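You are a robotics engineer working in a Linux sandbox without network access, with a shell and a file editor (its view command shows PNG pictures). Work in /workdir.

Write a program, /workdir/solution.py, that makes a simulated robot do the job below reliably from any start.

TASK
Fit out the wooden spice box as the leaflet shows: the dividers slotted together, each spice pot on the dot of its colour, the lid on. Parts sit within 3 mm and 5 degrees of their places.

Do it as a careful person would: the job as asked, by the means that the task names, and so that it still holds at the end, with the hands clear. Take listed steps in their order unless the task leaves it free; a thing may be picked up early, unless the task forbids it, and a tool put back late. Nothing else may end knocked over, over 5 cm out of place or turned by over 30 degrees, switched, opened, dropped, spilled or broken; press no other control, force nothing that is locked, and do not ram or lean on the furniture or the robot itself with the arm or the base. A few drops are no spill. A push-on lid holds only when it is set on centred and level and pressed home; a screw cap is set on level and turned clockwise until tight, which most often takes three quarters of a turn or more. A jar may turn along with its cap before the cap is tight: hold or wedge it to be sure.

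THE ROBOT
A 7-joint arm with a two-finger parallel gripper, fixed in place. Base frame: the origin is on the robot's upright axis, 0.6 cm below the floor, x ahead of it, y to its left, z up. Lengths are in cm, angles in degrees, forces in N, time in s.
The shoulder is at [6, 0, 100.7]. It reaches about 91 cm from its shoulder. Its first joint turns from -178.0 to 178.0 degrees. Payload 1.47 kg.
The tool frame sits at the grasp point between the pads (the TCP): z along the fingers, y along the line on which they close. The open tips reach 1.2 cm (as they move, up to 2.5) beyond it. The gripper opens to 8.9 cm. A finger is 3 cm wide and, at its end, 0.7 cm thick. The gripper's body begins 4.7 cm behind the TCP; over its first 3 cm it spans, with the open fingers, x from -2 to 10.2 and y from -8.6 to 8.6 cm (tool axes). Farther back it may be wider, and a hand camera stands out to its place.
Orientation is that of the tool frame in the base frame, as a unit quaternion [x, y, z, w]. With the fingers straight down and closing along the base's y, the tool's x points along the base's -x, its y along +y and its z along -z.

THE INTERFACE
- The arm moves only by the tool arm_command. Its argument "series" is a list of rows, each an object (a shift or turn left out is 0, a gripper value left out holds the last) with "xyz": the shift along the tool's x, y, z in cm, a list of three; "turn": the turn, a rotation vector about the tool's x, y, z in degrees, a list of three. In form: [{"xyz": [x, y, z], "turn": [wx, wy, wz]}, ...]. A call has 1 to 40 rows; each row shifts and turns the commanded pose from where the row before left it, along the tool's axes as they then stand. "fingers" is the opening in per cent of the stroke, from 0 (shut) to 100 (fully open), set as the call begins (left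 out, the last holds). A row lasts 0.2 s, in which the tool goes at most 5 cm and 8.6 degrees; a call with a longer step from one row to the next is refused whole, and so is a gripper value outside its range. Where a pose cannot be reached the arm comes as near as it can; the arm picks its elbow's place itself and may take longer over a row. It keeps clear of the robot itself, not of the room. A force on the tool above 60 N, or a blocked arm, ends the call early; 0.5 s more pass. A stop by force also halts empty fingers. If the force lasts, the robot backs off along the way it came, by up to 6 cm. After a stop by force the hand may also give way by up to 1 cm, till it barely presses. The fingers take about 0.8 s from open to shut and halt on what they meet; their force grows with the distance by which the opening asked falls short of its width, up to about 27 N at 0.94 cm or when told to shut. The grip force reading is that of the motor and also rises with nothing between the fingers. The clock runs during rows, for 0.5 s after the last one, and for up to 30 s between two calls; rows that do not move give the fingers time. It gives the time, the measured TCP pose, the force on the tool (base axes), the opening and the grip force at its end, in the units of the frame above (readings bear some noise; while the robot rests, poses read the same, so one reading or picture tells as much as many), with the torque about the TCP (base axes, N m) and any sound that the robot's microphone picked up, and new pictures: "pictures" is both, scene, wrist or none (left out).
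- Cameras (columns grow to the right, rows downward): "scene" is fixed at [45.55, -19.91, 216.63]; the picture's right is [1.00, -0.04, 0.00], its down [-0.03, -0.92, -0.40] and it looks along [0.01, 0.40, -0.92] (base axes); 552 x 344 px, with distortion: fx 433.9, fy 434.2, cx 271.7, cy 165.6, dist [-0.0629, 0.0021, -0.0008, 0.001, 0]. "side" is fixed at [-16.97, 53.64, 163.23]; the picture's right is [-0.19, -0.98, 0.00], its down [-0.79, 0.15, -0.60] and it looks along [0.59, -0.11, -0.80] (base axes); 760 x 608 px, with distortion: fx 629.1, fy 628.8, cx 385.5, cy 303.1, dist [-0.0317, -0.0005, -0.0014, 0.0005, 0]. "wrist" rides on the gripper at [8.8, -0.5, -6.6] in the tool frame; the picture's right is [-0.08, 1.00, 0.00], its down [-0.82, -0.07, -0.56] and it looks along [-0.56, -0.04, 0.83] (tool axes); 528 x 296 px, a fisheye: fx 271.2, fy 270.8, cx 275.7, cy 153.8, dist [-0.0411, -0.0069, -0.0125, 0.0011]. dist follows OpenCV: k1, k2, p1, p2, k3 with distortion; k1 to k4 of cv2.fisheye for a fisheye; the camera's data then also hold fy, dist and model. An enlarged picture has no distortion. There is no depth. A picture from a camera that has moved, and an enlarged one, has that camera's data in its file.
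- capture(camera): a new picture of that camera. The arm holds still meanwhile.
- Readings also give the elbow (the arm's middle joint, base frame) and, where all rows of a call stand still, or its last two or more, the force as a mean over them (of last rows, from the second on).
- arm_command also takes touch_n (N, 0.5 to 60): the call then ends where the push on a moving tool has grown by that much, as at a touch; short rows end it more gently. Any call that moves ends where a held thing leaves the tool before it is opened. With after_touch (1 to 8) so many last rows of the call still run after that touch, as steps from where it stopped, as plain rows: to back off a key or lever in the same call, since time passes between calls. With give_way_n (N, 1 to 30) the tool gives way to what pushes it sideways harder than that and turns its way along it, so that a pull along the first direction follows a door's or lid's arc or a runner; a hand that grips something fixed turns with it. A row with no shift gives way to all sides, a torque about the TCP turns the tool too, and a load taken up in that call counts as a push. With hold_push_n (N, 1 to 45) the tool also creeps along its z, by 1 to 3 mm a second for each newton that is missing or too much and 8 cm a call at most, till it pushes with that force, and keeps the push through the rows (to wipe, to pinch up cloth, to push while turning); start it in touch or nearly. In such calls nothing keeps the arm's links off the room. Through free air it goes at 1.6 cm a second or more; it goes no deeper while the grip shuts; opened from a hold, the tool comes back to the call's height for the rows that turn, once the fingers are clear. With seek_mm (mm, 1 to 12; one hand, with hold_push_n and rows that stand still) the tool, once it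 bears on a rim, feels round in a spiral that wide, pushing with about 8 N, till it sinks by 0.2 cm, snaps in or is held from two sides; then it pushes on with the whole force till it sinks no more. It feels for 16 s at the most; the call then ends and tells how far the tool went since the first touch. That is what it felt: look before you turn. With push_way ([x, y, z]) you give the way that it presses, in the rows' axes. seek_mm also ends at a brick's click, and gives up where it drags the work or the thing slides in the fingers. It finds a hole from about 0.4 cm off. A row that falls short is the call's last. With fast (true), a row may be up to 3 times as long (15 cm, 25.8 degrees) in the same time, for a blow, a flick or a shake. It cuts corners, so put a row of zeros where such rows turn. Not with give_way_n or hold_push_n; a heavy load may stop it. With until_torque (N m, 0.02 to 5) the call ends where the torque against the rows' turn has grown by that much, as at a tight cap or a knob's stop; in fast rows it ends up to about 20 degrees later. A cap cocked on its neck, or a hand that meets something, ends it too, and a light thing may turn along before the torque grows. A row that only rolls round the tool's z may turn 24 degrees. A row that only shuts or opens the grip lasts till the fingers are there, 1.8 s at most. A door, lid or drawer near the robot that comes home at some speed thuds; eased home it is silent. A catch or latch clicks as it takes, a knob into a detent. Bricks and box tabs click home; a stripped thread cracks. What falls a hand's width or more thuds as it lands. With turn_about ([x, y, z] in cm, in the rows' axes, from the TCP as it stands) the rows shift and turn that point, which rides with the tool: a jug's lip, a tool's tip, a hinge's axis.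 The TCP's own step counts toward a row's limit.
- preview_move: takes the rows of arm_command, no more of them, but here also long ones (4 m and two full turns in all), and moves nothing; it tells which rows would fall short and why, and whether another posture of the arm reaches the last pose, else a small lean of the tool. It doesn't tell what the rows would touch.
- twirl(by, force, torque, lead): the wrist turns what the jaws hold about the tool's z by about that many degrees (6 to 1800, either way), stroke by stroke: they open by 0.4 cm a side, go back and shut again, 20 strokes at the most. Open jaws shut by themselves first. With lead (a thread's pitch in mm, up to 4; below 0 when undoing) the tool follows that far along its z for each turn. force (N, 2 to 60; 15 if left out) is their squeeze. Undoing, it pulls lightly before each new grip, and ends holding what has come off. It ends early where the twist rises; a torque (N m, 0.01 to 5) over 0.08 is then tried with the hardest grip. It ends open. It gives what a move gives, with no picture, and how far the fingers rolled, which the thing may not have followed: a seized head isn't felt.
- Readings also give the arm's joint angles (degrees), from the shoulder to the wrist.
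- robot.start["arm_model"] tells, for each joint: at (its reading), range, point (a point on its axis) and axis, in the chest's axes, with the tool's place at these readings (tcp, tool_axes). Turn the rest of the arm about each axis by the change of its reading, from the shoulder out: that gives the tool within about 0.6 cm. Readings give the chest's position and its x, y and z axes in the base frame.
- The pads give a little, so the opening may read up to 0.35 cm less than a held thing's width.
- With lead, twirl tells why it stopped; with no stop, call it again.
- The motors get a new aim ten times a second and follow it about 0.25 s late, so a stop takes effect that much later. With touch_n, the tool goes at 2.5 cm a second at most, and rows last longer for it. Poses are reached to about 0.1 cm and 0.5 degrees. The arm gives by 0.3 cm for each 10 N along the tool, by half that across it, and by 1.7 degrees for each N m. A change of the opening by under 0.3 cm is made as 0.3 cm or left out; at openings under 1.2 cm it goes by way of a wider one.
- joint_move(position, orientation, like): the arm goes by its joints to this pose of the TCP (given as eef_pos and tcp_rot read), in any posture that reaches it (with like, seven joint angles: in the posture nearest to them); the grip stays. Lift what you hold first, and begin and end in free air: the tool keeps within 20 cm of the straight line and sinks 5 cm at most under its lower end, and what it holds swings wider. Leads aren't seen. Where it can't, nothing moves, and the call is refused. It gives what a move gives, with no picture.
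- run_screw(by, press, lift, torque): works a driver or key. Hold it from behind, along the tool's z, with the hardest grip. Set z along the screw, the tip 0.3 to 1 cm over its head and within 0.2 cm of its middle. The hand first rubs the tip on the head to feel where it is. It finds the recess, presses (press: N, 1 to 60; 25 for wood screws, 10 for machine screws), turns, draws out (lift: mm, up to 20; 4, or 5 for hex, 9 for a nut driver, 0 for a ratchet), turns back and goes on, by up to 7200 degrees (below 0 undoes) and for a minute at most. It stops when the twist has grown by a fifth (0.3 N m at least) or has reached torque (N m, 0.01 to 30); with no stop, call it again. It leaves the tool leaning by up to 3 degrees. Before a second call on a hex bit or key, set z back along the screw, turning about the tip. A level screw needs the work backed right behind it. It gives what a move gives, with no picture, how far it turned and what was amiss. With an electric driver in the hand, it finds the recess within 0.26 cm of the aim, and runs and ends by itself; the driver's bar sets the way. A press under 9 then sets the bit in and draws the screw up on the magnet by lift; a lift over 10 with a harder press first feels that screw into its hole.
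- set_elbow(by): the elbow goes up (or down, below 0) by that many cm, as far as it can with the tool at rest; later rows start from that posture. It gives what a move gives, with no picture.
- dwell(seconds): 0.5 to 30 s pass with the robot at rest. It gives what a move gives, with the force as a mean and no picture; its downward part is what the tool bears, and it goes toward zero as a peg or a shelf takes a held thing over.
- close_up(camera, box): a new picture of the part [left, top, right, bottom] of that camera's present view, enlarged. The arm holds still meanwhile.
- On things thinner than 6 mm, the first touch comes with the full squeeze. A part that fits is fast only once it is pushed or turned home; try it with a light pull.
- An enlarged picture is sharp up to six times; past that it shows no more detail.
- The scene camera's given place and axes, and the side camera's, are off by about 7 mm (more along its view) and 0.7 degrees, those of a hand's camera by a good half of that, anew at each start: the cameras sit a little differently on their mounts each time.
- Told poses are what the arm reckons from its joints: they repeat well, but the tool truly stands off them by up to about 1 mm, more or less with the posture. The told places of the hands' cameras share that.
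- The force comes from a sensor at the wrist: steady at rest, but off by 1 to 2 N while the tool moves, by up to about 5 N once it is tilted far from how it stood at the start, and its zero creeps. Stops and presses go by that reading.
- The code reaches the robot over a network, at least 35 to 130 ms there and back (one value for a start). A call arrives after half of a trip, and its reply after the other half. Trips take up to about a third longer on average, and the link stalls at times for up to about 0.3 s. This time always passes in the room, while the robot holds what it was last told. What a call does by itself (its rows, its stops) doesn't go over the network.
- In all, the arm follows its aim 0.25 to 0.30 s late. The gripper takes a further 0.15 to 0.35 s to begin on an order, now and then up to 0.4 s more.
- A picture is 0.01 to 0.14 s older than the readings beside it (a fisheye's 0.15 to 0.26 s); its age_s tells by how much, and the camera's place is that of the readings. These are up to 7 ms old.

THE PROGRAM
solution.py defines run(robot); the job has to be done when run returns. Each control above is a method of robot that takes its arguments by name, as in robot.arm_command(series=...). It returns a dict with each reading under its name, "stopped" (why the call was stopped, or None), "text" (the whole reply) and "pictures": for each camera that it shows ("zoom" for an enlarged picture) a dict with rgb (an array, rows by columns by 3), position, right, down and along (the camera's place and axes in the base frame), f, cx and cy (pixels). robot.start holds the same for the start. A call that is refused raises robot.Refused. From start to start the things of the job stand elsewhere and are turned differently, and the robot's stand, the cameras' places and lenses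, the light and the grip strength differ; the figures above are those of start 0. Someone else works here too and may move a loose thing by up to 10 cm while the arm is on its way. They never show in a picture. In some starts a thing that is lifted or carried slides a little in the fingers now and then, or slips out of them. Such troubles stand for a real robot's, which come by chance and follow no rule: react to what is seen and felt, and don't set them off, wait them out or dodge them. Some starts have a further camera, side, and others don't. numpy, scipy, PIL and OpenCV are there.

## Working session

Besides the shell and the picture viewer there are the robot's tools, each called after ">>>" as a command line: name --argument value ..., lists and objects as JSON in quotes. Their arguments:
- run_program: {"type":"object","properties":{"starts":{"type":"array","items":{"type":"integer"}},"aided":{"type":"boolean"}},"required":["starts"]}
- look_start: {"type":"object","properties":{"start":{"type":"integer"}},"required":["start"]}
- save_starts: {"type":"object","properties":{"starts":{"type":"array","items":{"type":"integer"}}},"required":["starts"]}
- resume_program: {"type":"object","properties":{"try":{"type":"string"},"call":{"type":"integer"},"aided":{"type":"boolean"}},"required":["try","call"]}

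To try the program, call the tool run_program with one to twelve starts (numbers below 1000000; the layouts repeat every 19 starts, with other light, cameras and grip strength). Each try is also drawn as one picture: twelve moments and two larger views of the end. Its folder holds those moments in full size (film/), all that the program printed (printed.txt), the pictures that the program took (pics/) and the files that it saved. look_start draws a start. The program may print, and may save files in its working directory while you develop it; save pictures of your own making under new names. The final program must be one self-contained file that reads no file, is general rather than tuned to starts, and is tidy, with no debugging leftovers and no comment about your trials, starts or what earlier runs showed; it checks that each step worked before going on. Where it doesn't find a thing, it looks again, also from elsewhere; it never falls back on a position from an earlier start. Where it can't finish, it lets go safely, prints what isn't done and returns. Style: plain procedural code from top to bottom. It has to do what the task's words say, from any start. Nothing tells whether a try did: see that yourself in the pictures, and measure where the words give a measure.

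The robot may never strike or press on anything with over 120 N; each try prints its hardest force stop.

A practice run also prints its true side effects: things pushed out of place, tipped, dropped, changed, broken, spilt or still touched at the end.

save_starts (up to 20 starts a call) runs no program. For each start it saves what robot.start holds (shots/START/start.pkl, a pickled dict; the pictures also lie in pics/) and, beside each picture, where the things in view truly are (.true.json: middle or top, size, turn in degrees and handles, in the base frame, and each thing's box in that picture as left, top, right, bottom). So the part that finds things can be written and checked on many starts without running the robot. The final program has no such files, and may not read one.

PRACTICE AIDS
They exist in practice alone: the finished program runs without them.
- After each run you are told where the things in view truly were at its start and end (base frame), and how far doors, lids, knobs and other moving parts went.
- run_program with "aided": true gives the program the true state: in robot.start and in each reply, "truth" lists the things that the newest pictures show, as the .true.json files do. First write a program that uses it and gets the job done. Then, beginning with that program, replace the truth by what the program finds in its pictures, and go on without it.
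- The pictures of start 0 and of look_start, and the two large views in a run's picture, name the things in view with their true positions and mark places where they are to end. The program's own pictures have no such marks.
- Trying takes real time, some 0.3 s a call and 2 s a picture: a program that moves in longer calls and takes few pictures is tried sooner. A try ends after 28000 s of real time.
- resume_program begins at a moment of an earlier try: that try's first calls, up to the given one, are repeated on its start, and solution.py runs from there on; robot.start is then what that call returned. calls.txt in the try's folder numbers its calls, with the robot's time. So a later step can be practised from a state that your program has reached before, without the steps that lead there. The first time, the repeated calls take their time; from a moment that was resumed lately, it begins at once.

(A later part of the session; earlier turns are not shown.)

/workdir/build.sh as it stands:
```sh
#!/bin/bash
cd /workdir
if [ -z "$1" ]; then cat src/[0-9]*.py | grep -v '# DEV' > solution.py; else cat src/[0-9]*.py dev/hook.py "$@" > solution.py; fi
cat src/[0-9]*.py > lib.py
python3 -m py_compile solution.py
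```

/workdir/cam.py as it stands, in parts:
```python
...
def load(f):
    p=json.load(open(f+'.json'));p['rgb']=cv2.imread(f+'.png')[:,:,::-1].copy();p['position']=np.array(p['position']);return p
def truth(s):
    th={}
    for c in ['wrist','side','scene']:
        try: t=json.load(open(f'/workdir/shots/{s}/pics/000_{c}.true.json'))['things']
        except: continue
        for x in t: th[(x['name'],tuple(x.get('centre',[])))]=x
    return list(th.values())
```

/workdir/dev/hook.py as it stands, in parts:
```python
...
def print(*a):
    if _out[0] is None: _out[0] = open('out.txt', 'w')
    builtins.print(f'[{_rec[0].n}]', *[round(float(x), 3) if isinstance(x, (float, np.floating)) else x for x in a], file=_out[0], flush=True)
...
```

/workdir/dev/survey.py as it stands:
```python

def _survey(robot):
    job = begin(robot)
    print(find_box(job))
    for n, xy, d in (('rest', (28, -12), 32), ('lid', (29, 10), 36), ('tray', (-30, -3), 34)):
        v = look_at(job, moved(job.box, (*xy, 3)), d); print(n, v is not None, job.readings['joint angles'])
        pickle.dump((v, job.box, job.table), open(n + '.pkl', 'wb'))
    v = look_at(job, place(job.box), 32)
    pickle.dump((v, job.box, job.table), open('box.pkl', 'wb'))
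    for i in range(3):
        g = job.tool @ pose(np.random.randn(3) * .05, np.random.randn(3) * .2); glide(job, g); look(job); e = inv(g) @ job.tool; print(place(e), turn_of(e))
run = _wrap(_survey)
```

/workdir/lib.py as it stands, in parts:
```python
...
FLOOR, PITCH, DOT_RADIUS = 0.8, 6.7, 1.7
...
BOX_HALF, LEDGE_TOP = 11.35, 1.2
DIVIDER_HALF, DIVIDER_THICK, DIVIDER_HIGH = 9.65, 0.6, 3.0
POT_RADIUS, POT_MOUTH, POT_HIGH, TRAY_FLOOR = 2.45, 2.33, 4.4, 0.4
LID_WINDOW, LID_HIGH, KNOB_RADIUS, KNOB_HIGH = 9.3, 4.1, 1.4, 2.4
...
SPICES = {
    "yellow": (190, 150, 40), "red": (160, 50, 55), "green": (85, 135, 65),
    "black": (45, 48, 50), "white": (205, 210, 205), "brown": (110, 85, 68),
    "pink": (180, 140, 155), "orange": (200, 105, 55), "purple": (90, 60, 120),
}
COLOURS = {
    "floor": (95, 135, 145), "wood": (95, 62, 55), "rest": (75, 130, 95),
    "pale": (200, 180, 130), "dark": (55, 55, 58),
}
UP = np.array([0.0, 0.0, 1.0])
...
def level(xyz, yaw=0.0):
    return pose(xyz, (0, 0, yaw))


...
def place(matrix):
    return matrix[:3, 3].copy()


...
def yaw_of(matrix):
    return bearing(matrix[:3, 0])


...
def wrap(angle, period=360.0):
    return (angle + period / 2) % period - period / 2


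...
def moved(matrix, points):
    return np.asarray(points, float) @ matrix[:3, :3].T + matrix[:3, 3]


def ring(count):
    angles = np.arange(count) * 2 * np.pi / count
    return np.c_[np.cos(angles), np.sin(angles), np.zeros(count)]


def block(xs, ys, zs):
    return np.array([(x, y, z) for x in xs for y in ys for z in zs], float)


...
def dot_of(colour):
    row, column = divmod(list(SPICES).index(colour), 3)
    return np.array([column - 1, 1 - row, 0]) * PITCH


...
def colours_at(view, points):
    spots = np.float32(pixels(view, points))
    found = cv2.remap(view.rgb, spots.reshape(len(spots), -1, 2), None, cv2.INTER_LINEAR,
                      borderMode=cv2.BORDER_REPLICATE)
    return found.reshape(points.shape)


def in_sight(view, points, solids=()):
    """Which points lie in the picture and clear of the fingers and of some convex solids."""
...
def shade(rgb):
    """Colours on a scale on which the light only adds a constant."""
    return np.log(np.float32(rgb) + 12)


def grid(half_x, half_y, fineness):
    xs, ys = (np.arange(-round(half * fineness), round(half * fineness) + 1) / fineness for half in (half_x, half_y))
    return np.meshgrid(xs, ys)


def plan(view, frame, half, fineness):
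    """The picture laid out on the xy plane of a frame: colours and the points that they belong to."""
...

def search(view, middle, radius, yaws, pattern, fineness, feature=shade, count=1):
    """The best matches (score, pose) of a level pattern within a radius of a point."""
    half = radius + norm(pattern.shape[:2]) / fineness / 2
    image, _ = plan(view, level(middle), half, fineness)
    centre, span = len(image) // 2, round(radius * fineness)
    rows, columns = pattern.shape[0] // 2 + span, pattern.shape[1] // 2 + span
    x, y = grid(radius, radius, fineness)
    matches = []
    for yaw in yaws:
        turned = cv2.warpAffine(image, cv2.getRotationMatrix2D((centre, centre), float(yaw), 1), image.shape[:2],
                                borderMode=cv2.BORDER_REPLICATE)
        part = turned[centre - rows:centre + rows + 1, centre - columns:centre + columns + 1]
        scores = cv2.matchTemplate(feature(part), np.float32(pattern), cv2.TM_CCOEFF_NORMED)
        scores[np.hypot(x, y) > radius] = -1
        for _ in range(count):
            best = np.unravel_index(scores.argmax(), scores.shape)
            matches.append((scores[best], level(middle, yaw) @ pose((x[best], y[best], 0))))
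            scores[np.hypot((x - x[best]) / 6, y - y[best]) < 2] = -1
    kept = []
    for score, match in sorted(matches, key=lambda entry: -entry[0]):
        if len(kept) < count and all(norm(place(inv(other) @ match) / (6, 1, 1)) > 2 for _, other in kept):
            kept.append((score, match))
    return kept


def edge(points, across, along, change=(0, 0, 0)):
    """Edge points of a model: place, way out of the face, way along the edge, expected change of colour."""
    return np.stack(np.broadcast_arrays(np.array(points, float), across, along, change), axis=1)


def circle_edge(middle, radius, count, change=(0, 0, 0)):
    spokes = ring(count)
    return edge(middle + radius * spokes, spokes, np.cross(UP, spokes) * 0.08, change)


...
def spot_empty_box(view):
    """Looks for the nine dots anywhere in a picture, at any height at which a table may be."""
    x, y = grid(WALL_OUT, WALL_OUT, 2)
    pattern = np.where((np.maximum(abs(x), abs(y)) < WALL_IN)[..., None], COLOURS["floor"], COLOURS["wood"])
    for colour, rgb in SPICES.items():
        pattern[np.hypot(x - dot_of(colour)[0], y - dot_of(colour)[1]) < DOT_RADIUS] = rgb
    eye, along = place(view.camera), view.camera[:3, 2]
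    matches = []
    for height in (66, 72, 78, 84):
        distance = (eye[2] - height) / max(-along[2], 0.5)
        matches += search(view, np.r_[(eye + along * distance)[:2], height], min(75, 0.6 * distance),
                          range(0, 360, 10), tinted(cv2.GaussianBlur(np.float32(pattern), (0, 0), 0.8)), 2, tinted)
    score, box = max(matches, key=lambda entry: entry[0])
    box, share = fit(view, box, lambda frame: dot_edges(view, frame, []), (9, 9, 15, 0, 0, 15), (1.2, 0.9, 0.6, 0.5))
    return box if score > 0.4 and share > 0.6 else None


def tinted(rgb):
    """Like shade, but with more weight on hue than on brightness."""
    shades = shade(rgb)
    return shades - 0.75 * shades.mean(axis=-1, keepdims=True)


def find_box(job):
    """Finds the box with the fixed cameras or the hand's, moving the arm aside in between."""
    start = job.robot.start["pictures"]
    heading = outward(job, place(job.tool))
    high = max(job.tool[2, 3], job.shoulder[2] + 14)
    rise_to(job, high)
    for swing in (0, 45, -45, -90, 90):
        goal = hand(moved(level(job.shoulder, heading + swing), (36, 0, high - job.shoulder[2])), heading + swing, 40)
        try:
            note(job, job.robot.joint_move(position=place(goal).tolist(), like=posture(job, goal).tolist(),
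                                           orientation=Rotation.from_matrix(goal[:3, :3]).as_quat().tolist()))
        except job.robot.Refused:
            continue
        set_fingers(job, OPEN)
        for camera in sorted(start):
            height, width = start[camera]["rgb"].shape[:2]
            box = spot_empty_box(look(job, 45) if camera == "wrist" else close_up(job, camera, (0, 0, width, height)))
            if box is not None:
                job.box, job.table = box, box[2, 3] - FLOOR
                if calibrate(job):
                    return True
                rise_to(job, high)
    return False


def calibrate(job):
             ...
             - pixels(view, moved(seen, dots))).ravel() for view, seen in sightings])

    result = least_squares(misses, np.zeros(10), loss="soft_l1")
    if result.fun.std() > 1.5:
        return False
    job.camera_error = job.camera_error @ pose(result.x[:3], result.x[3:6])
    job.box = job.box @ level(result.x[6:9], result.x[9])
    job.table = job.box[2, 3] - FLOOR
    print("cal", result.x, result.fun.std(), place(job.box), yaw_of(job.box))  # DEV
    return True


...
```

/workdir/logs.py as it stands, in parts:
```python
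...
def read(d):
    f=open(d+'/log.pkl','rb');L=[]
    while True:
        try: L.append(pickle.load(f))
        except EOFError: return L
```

View /workdir/pics/m.png

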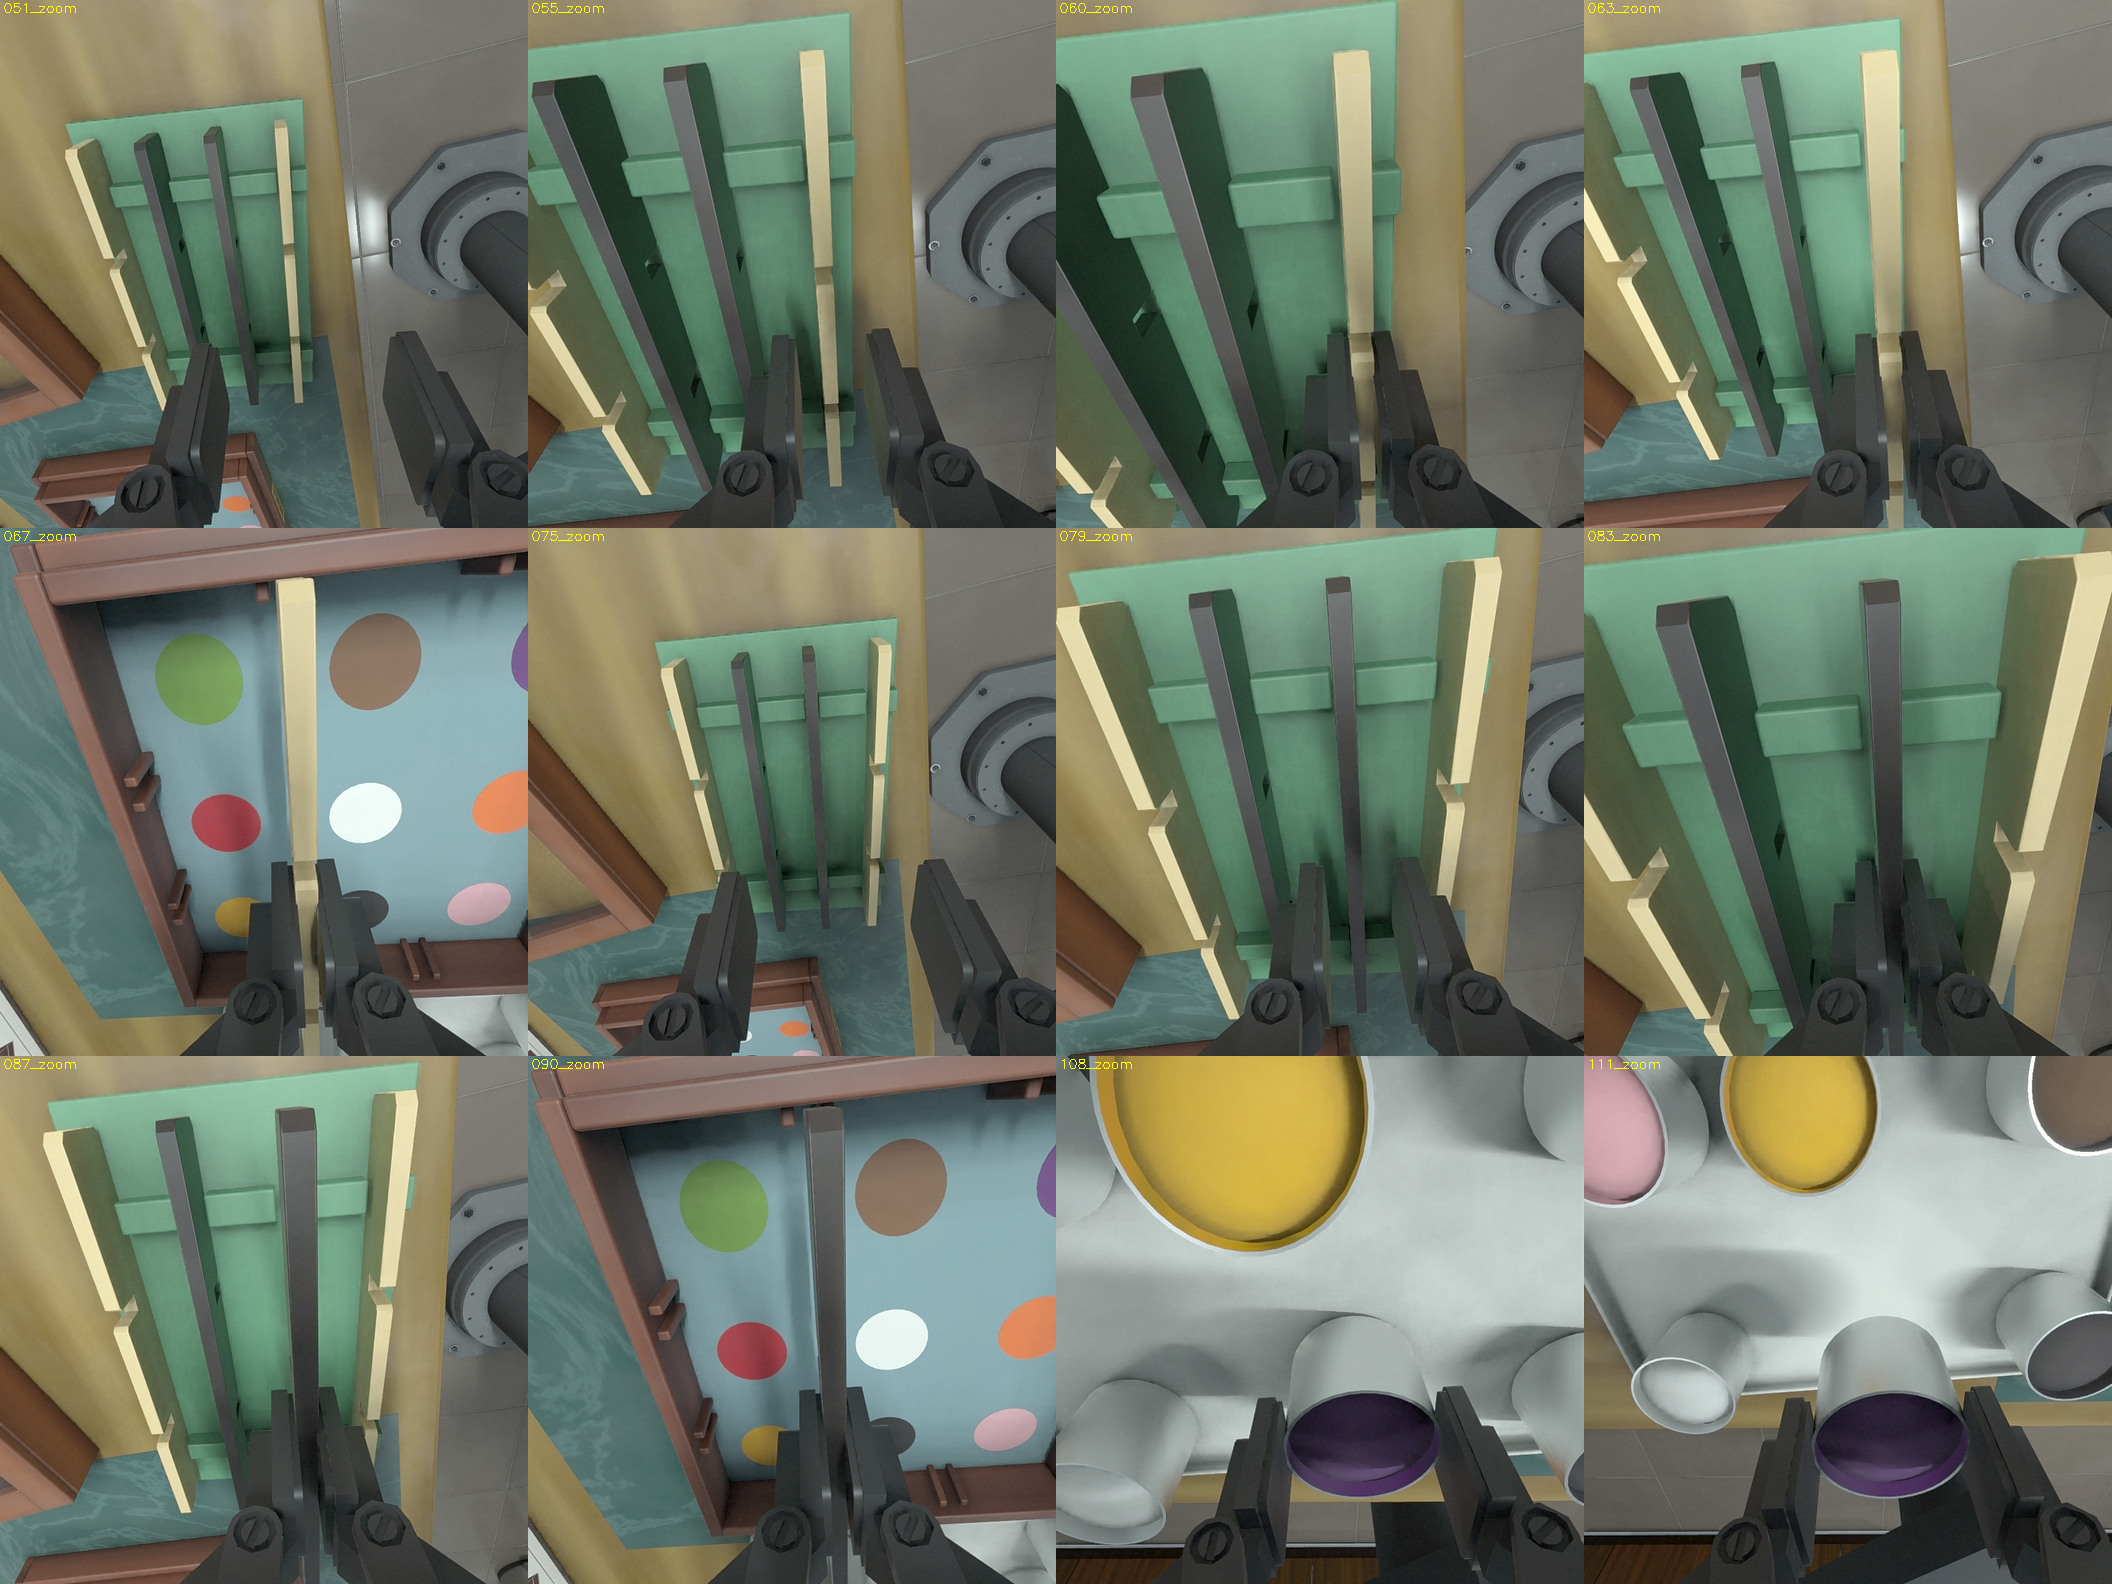

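View /workdir/pics/m2.png

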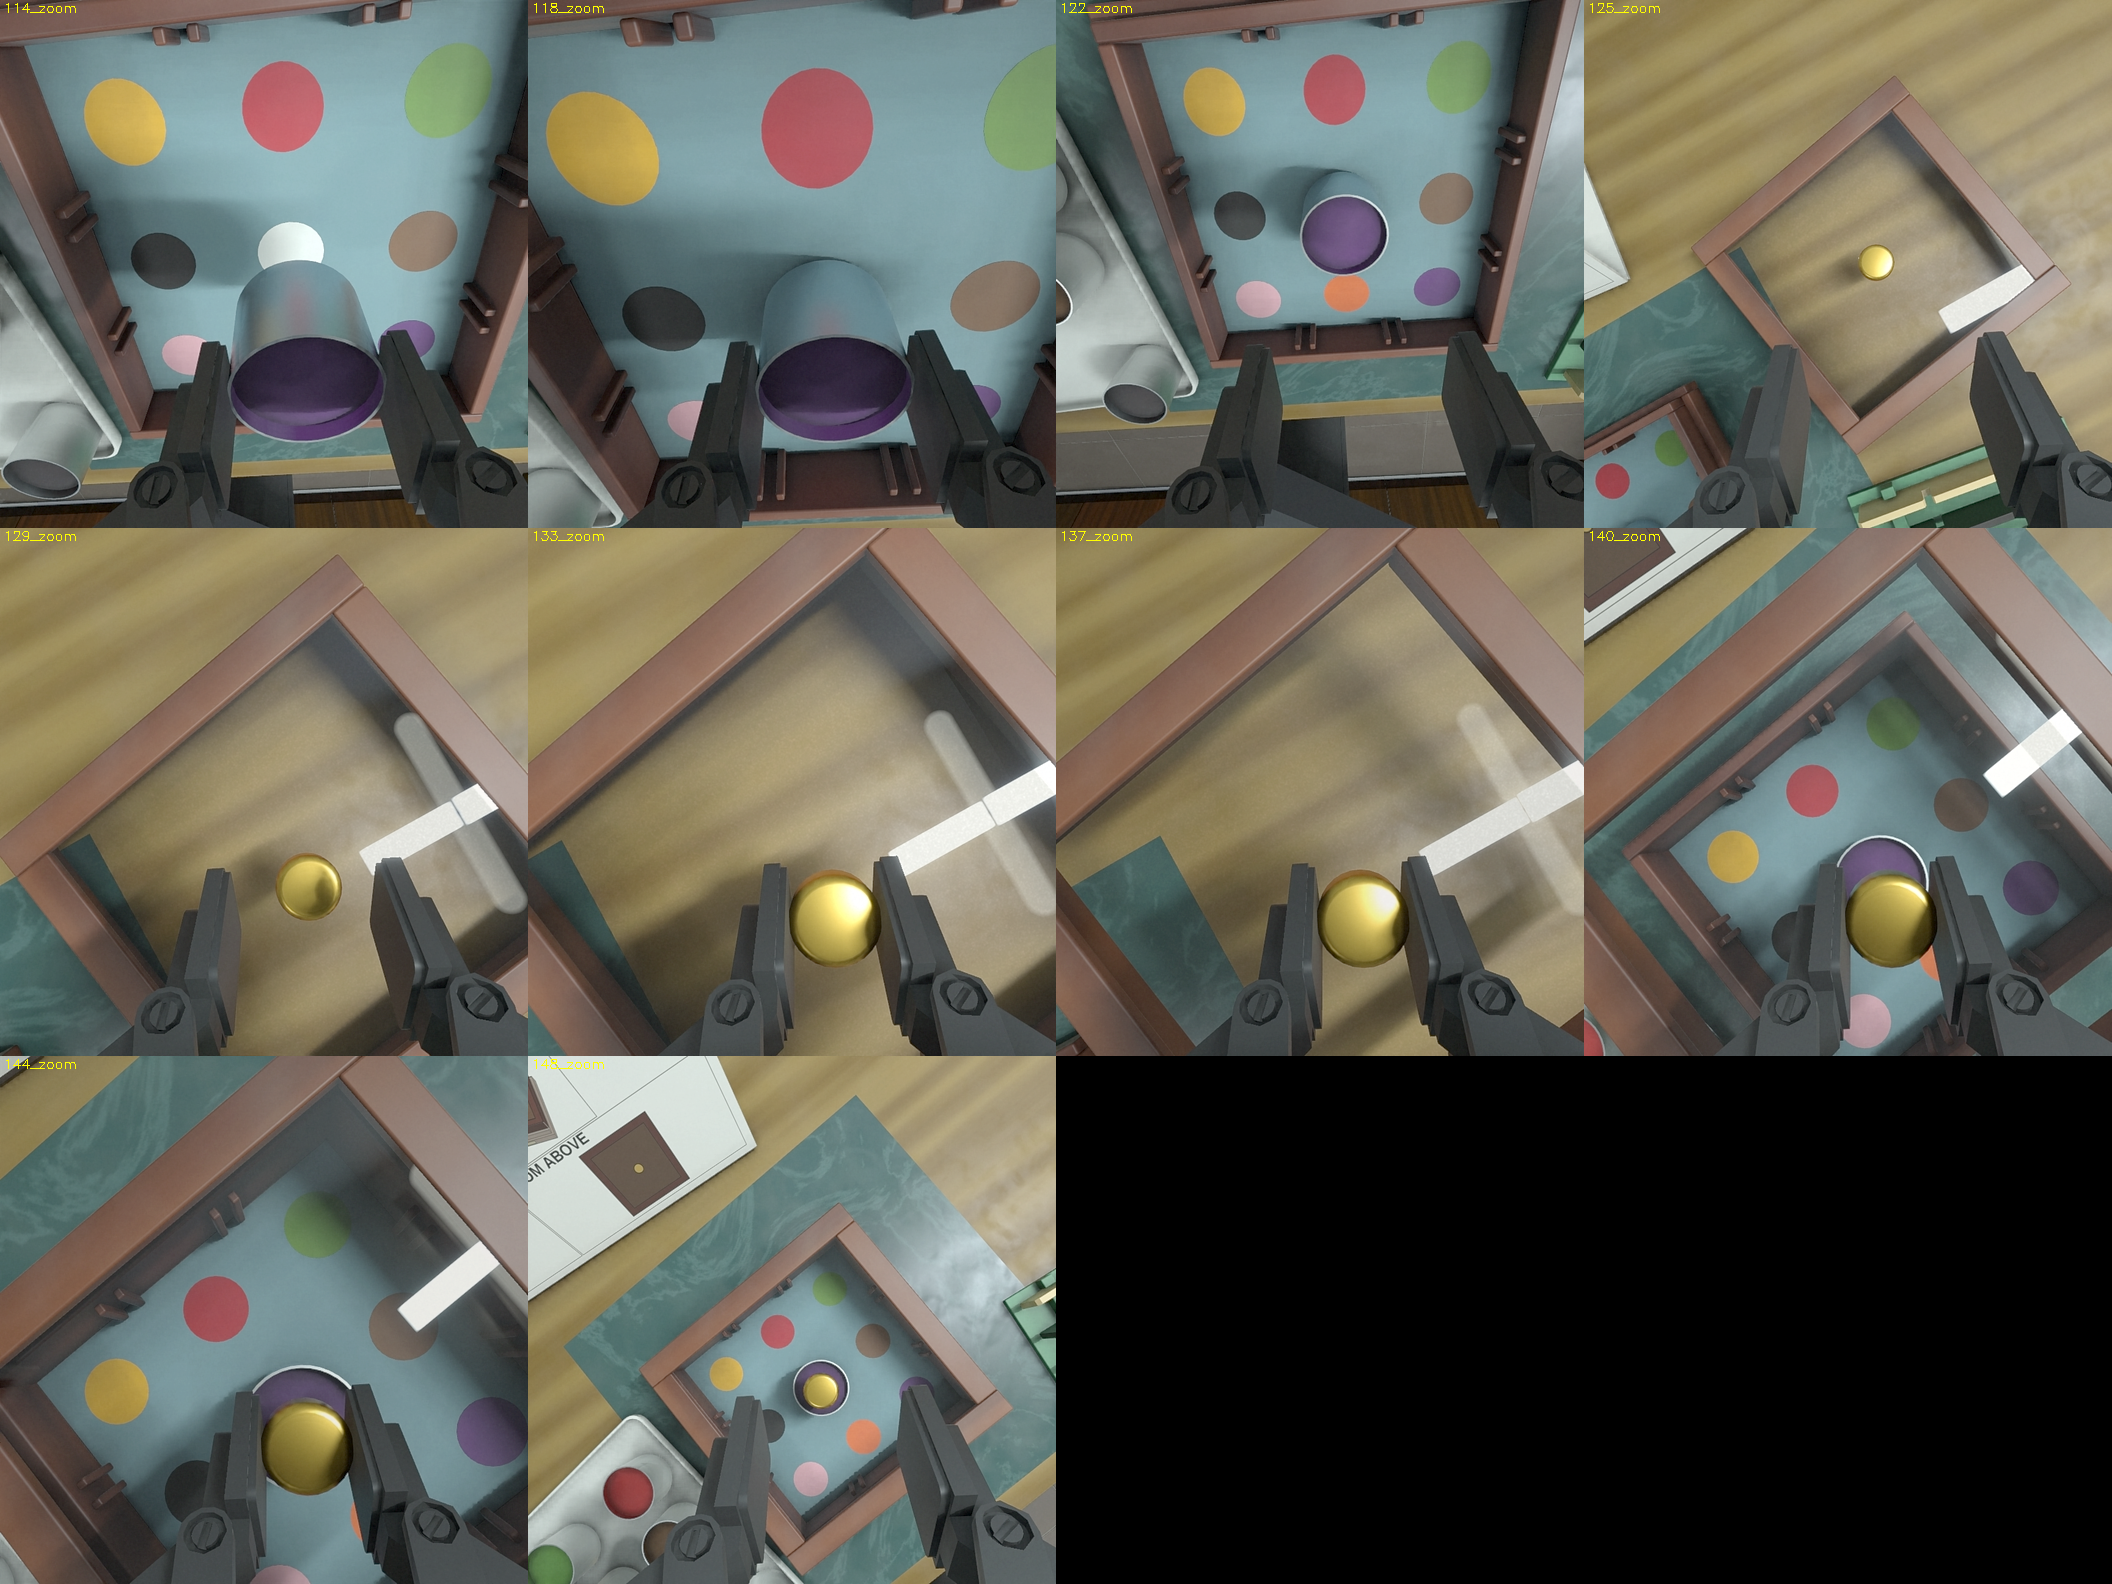

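```bash
cd /workdir && cat > t2.py <<'E'
from lib import *
import pickle, cam, time
np.set_printoptions(precision=2,suppress=True,linewidth=220)
# clearance to tall things
res=[]
for s in list(range(19))+list(range(100,119)):
    T=cam.truth(s)
    box=[t for t in T if t['name'].endswith('box') and 'spice' in t['name']]
    for t in T:
        if 'size' not in t or 'centre' not in t: continue
        if t['size'][2]>9:
            for k in ('pot','divider','lid'):
                d=[norm(np.subtract(t['centre'],p['centre'])[:2])-min(t['size'][:2])/2 for p in T if p['name'].endswith(k) or (k in p['name'] and k!='pot') if p is not t]
                if d: res.append((round(min(d),1),k,s,t['name'],t['size']))
res.sort()
for r in res[:22]: print(r)
print([ (t['name'],t.get('size')) for t in cam.truth(0)])
print(cam.truth(0)[0])
E
python3 t2.py
```

```text
[('wooden spice box', [22.7, 22.7, 4.0]), ('pale divider', [19.3, 0.6, 3.0]), ('dark divider', [19.3, 0.6, 3.0]), ('pale divider', [19.3, 0.6, 3.0]), ('dark divider', [19.3, 0.6, 3.0]), ('yellow spice pot', [4.9, 4.9, 4.4]), ('red spice pot', [4.9, 4.9, 4.4]), ('green spice pot', [4.9, 4.9, 4.4]), ('black spice pot', [4.9, 4.9, 4.4]), ('white spice pot', [4.9, 4.9, 4.4]), ('brown spice pot', [4.9, 4.9, 4.4]), ('pink spice pot', [4.9, 4.9, 4.4]), ('orange spice pot', [4.9, 4.9, 4.4]), ('purple spice pot', [4.9, 4.9, 4.4]), ('spice box lid', [22.7, 22.7, 6.5]), ('divider rest', [21.0, 12.8, 1.6])]
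{'name': 'wooden spice box', 'centre': [53.1, 39.1, 76.6], 'size': [22.7, 22.7, 4.0], 'yaw': -45.0, 'tilt': 0, 'foot_top_z': [74.6, 78.6], 'box': [245, 132, 334, 217]}
```

```bash
cd /workdir && cat > src/40_parts.py <<'E'

# ---------------------------------------------------------------- seeing the parts

def unlike(job, rgb, colour):
    """How far colours in a picture are from a named colour as this camera shows it."""
    return norm(tinted(rgb) - tinted(job.colours[colour]), axis=-1)


def spot_rings(view, middle, reach, radius):
    """Level rings within reach of a point and as high as it, the clearest first."""
    image, points = plan(view, level(middle), reach + radius + 0.5, 8)
    slopes = np.stack(np.gradient(cv2.GaussianBlur(shade(image), (0, 0), 0.6), axis=(1, 0)), axis=-1)
    votes = 0
    for spoke in ring(32)[:16, :2]:
        across, along = (norm(slopes @ way, axis=-1) for way in (spoke, spoke[::-1] * (1, -1)))
        vote = maximum_filter((across - along) / (across + along + 0.04), 2)
        for sign in (-8, 8):
            votes += np.roll(vote, np.int32(np.round(sign * radius * spoke)), axis=(1, 0)) / 32
    peaks = (votes == maximum_filter(votes, 25)) & (votes > 0.25) & (norm(points - middle, axis=-1) < reach)
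    peaks &= in_sight(view, points)
    return [(votes[peaks][i], level(points[peaks][i])) for i in np.argsort(-votes[peaks])[:20]]


def top_colour(view, frame, radius):
    return np.median(colours_at(view, moved(frame, np.vstack([ring(12) * radius / 2, ring(12) * radius]))), axis=0)


def pot_edges(view, frame):
    edges = circle_edge((0, 0, 0), POT_MOUTH, 72, (1, 1, 1))
    return edges[in_sight(view, moved(frame, edges[:, 0]))]
E
./build.sh dev/survey.py; cat > t1.py <<'E'
from lib import *
import pickle, cam, time
np.set_printoptions(precision=2,suppress=True,linewidth=220)
ims=[]
for s in (2,4,5,7,9,10,12,14):
    T=cam.truth(s);ld=lambda n:pickle.load(open(f'runs/006_start{s}/{n}.pkl','rb'))
    def near(P,n):
        t=min([t for t in T if n in t['name']],key=lambda t:norm(t['centre'][:2]-P[:2,3]));return t,place(inv(level(t['centre'],t['yaw']))@P)
    v,box,table=ld('tray');t0=time.time()
    R=spot_rings(v,moved(box,(-30,-3,4)),25,2.36);good=[];bad=[];w=None
    for vote,P in R:
        t,e=near(P,'pot')
        if norm(e[:2])<.7:
            if 'white' in t['name']: w=(round(vote,2),e[:2])
            else: good.append(vote)
        else: bad.append(vote)
    t=[t for t in T if 'white' in t['name']][0]
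    ims.append(plan(v,level(np.r_[t['centre'][:2],table+4.8]),4,28)[0])
    v,_,_=ld('lid');K=spot_rings(v,moved(box,(29,10,5.7)),25,1.33)
    print(s,len(good),round(min(good),2),'white',w,'bad',np.array(bad[:3]),round(time.time()-t0,1),'knob',[(round(float(a),2),round(float(norm(near(P,'lid')[1][:2])),1)) for a,P in K[:3]])
cv2.imwrite('pics/m.png',np.hstack(ims)[...,::-1])
E
python3 t1.py
```

```text
2 8 0.76 white (np.float64(0.78), array([ 0.05, -0.05])) bad [0.49 0.41 0.39] 0.8 knob [(0.71, 21.6), (0.71, 24.9), (0.68, 0.1)]
4 8 0.79 white (np.float64(0.74), array([-0.3, -0.2])) bad [0.42 0.42 0.4 ] 0.8 knob [(0.78, 0.2), (0.71, 17.3), (0.71, 20.8)]
5 8 0.82 white (np.float64(0.71), array([0.06, 0.06])) bad [0.47 0.43 0.42] 0.8 knob [(0.78, 0.0), (0.7, 21.3), (0.68, 24.0)]
7 8 0.79 white (np.float64(0.77), array([ 0.12, -0.07])) bad [0.46 0.4  0.39] 0.8 knob [(0.79, 0.1), (0.76, 22.5), (0.73, 25.7)]
9 8 0.83 white (np.float64(0.72), array([-0.06,  0.17])) bad [0.43 0.43 0.4 ] 0.7 knob [(0.76, 0.2), (0.71, 18.7), (0.7, 22.0)]
10 8 0.85 white (np.float64(0.73), array([-0.06, -0.05])) bad [0.47 0.43 0.42] 0.8 knob [(0.75, 0.1), (0.73, 22.5), (0.67, 20.1)]
12 8 0.81 white (np.float64(0.73), array([-0.23, -0.14])) bad [0.41 0.39 0.39] 0.8 knob [(0.85, 24.5), (0.72, 0.0), (0.69, 19.8)]
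14 8 0.79 white (np.float64(0.63), array([-0.14,  0.16])) bad [0.41 0.39 0.37] 0.8 knob [(0.86, 23.0), (0.72, 0.1), (0.68, 18.0)][ WARN:0@6.498] global loadsave.cpp:1063 imwrite_ Unsupported depth image for selected encoder is fallbacked to CV_8U.
```

View /workdir/pics/m.png

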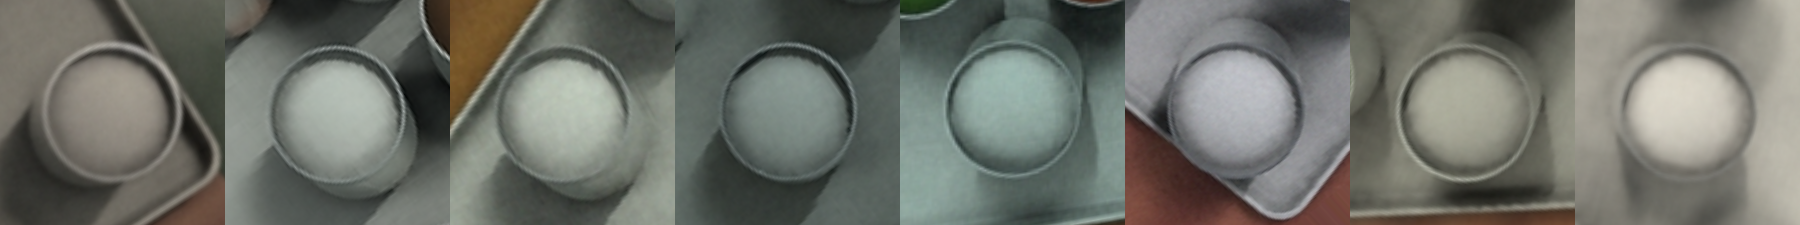

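```bash
cd /workdir && python3 - <<'E'
import re
p='src/20_see.py';s=open(p).read()
s=s.replace("def search(view, middle, radius, yaws, pattern, fineness, feature=shade, count=1):","def search(view, middle, radius, yaws, pattern, fineness, feature, count=1, method=cv2.TM_CCORR):")
s=s.replace("cv2.matchTemplate(feature(part), np.float32(pattern), cv2.TM_CCOEFF_NORMED)","cv2.matchTemplate(np.float32(feature(part)), np.float32(pattern), method)")
open(p,'w').write(s)
p='src/30_box.py';s=open(p).read()
s=s.replace("""    eye, along = place(view.camera), view.camera[:3, 2]
""","""    pattern = tinted(cv2.GaussianBlur(np.float32(pattern), (0, 0), 0.8))
    eye, along = place(view.camera), view.camera[:3, 2]
""")
s=s.replace("range(0, 360, 10), tinted(cv2.GaussianBlur(np.float32(pattern), (0, 0), 0.8)), 2, tinted)","range(0, 360, 10), pattern, 2, tinted, method=cv2.TM_CCOEFF_NORMED)")
t=s[s.index("def tinted"):s.index("def find_box")]
s=s.replace(t,"")
s=s.replace("""    print("cal",""","""    learn_colours(job, sightings)
    print("cal",""")
s+='''

def learn_colours(job, sightings):
    """Takes the spices' colours from the dots, and the other colours as this light and camera tint them."""
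    seen = {colour: np.median([colours_at(view, moved(box, dot_of(colour) + ring(12))) for view, box in sightings],
                              axis=(0, 1)) for colour in SPICES}
    cast = np.sum(list(seen.values()), axis=0) / np.sum(list(SPICES.values()), axis=0)
    job.colours = {**seen, **{colour: cast * rgb for colour, rgb in COLOURS.items()}}
'''
open(p,'w').write(s)
p='src/20_see.py';s=open(p).read()
s=s.replace("def grid(",t+"def grid(")
open(p,'w').write(s)
E
cat >> src/40_parts.py <<'E'


def divider_edges(view, frame):
    xs = np.linspace(-9.0, 9.0, 46)
    xs = xs[abs(abs(xs) - PITCH / 2) > 0.7]
    eye = moved(inv(frame), place(view.camera))
    edges = []
    for sign in (-1, 1):
        edges.append(edge(block(xs, [sign * DIVIDER_THICK / 2], [0]), (0, sign, 0), (0.2, 0, 0)))
        x, z = max([(DIVIDER_HALF, -0.25), (DIVIDER_HALF - 0.25, 0)],
                   key=lambda corner: (corner[0] - sign * eye[0]) / (eye[2] - corner[1]))
        edges.append(edge(block([sign * x], np.linspace(-0.15, 0.15, 5), [z]), (sign, 0, 0), (0, 0.05, 0)))
    edges = np.vstack(edges)
    return edges[in_sight(view, moved(frame, edges[:, 0]))]


def spot_dividers(job, view, colour, middle, reach):
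    """Upright dividers of one colour: narrow stripes of that colour and of the right length."""
    def stripes(rgb):
        shades = shade(rgb)
        contrast = np.min([norm(shades - np.roll(shades, step, axis=0), axis=2) for step in (-3, 3)], axis=0)
        return contrast / (contrast + 0.1) / (1 + (unlike(job, rgb, colour) / 0.3) ** 4)

    x, _ = grid(DIVIDER_HALF + 3, 0, 5)
    pattern = np.where(abs(x) < DIVIDER_HALF, 1, -1) / np.sum(abs(x) < DIVIDER_HALF)
    return search(view, middle, reach, np.arange(0, 180, 1.5), pattern, 5, stripes, 3)


def spot_lid(job, view, middle, reach):
    """Lids: a ring of the knob's size with a square frame round it."""
    def outlines(rgb):
        sizes = norm(np.gradient(shade(rgb), axis=(1, 0)), axis=-1)
        return np.dstack((sizes - sizes[::-1]) / (sizes.sum(axis=0) + 0.05))

    x, y = grid(BOX_HALF + 1, BOX_HALF + 1, 4)
    sides = sum((abs(abs(x) - half) < 0.25) & (abs(y) < half) for half in (LID_WINDOW, BOX_HALF))
    pattern = np.dstack([sides, sides.T]) / sides.sum() / 2
    return [search(view, place(knob) - UP * KNOB_HIGH, 0.5, np.arange(0, 90, 1.5), pattern, 4, outlines)[0]
            for vote, knob in spot_rings(view, middle, reach, KNOB_RADIUS - 0.07)[:5]]
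E
./build.sh dev/survey.py; cat > t1.py <<'E'
from lib import *
import pickle, cam, time
np.set_printoptions(precision=2,suppress=True,linewidth=220)
C={'pale':[],'dark':[],'knob':[]}
for s in (2,4,5,7,9,10,12,14):
    T=cam.truth(s);ld=lambda n:pickle.load(open(f'runs/006_start{s}/{n}.pkl','rb'))
    def near(P,n):
        t=min([t for t in T if n in t['name']],key=lambda t:norm(t['centre'][:2]-P[:2,3]));return t,place(inv(level(t['centre'],t['yaw']))@P)
    v,box,table=ld('box');job=SimpleNamespace(table=table);learn_colours(job,[(v,box)]);cast=job.colours['pale']/COLOURS['pale']
    v,_,_=ld('rest');o=[];t0=time.time()
    for k in ('pale','dark'):
        for sc,P in spot_dividers(job,v,k,moved(box,(28,-12,2.8)),20):
            t,e=near(P,k);o.append(f"{sc:.2f}({e[0]:.1f},{e[1]:.1f})")
        for t in T:
            if k in t['name']: C[k].append(np.median(colours_at(v,moved(level(t['centre'],t['yaw']),block(np.linspace(-8,8,20),[0],[1.5]))),axis=0)/cast)
    o.append(round(time.time()-t0,1))
    v,_,_=ld('lid');o.append('lid')
    for sc,P in sorted(spot_lid(job,v,moved(box,(29,10,5.7)),25),key=lambda e:-e[0])[:2]:
        t,e=near(P,'lid');o.append(f"{sc:.2f}({e[0]:.1f},{e[1]:.1f},{wrap(yaw_of(P)-t['yaw'],90):.1f})")
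    C['knob'].append(top_colour(v,level(np.add(t['centre'],[0,0,3.25])),1)/cast)
    print(s,*o)
for k in C: c=np.array(C[k]);print(k,np.median(c,0),norm(tinted(c)-tinted(np.median(c,0)),axis=1))
E
python3 t1.py
```

```text
2 0.84(-0.1,-0.0) 0.82(-0.1,0.0) 0.51(-8.0,6.2) 0.81(0.3,-0.1) 0.68(0.2,0.0) 0.61(0.9,-4.0) 1.6 lid 0.57(-0.1,-0.2,0.0) 0.13(-20.8,-5.2,-1.5)
4 0.85(-0.2,0.0) 0.83(-0.1,0.1) 0.38(-12.3,10.6) 0.70(-0.0,-0.0) 0.64(0.0,-0.3) 0.52(10.5,-2.3) 1.6 lid 0.60(0.2,0.1,-0.5) 0.11(-4.5,-21.2,-21.5)
5 0.84(0.1,0.1) 0.78(-0.4,-0.1) 0.47(-11.6,-0.6) 0.73(0.1,-0.2) 0.70(0.1,0.2) 0.58(-5.4,17.4) 1.6 lid 0.55(0.0,0.0,-0.5) 0.14(-20.2,-8.0,2.5)
7 0.82(-0.0,-0.0) 0.78(-0.1,-0.0) 0.43(-16.9,0.9) 0.70(-0.1,0.2) 0.68(0.1,0.0) 0.53(-13.8,-10.4) 1.5 lid 0.52(-0.1,-0.1,0.0) 0.07(-15.9,-16.6,28.5)
9 0.83(0.1,-0.2) 0.83(-0.1,0.2) 0.61(-14.3,5.0) 0.72(0.0,-0.1) 0.65(0.1,0.0) 0.50(13.0,10.7) 1.6 lid 0.56(0.2,-0.1,-1.0) 0.06(-17.0,-8.5,9.5)
10 0.86(-0.0,0.1) 0.86(-0.0,0.1) 0.48(-13.8,8.8) 0.80(-0.0,-0.0) 0.72(-0.0,-0.1) 0.50(7.8,-13.1) 1.6 lid 0.51(0.0,-0.1,0.0) 0.07(-19.0,-7.9,15.0)
12 0.82(0.0,-0.0) 0.76(0.0,-0.0) 0.58(-10.0,5.3) 0.72(-0.4,-0.4) 0.71(-0.1,-0.0) 0.57(0.5,2.8) 1.4 lid 0.57(0.0,0.3,0.5) 0.13(-18.5,-7.7,2.0)
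14 0.85(-0.0,-0.0) 0.76(-0.1,-0.0) 0.46(-14.0,6.5) 0.70(0.2,0.0) 0.68(-0.1,-0.1) 0.56(4.9,-10.4) 1.5 lid 0.56(0.2,0.0,-0.5) 0.15(-23.0,-0.3,-2.0)
pale [218.88 199.92 153.59] [0.02 0.02 0.03 0.03 0.06 0.03 0.08 0.06 0.04 0.05 0.02 0.03 0.07 0.09 0.04 0.05]
dark [63.3  65.35 69.33] [0.06 0.06 0.08 0.06 0.06 0.02 0.07 0.07 0.04 0.06 0.05 0.08 0.03 0.02 0.02 0.02]
knob [197.72 165.34  62.  ] [0.13 0.18 0.14 0.33 0.16 0.18 0.18 0.36]
```

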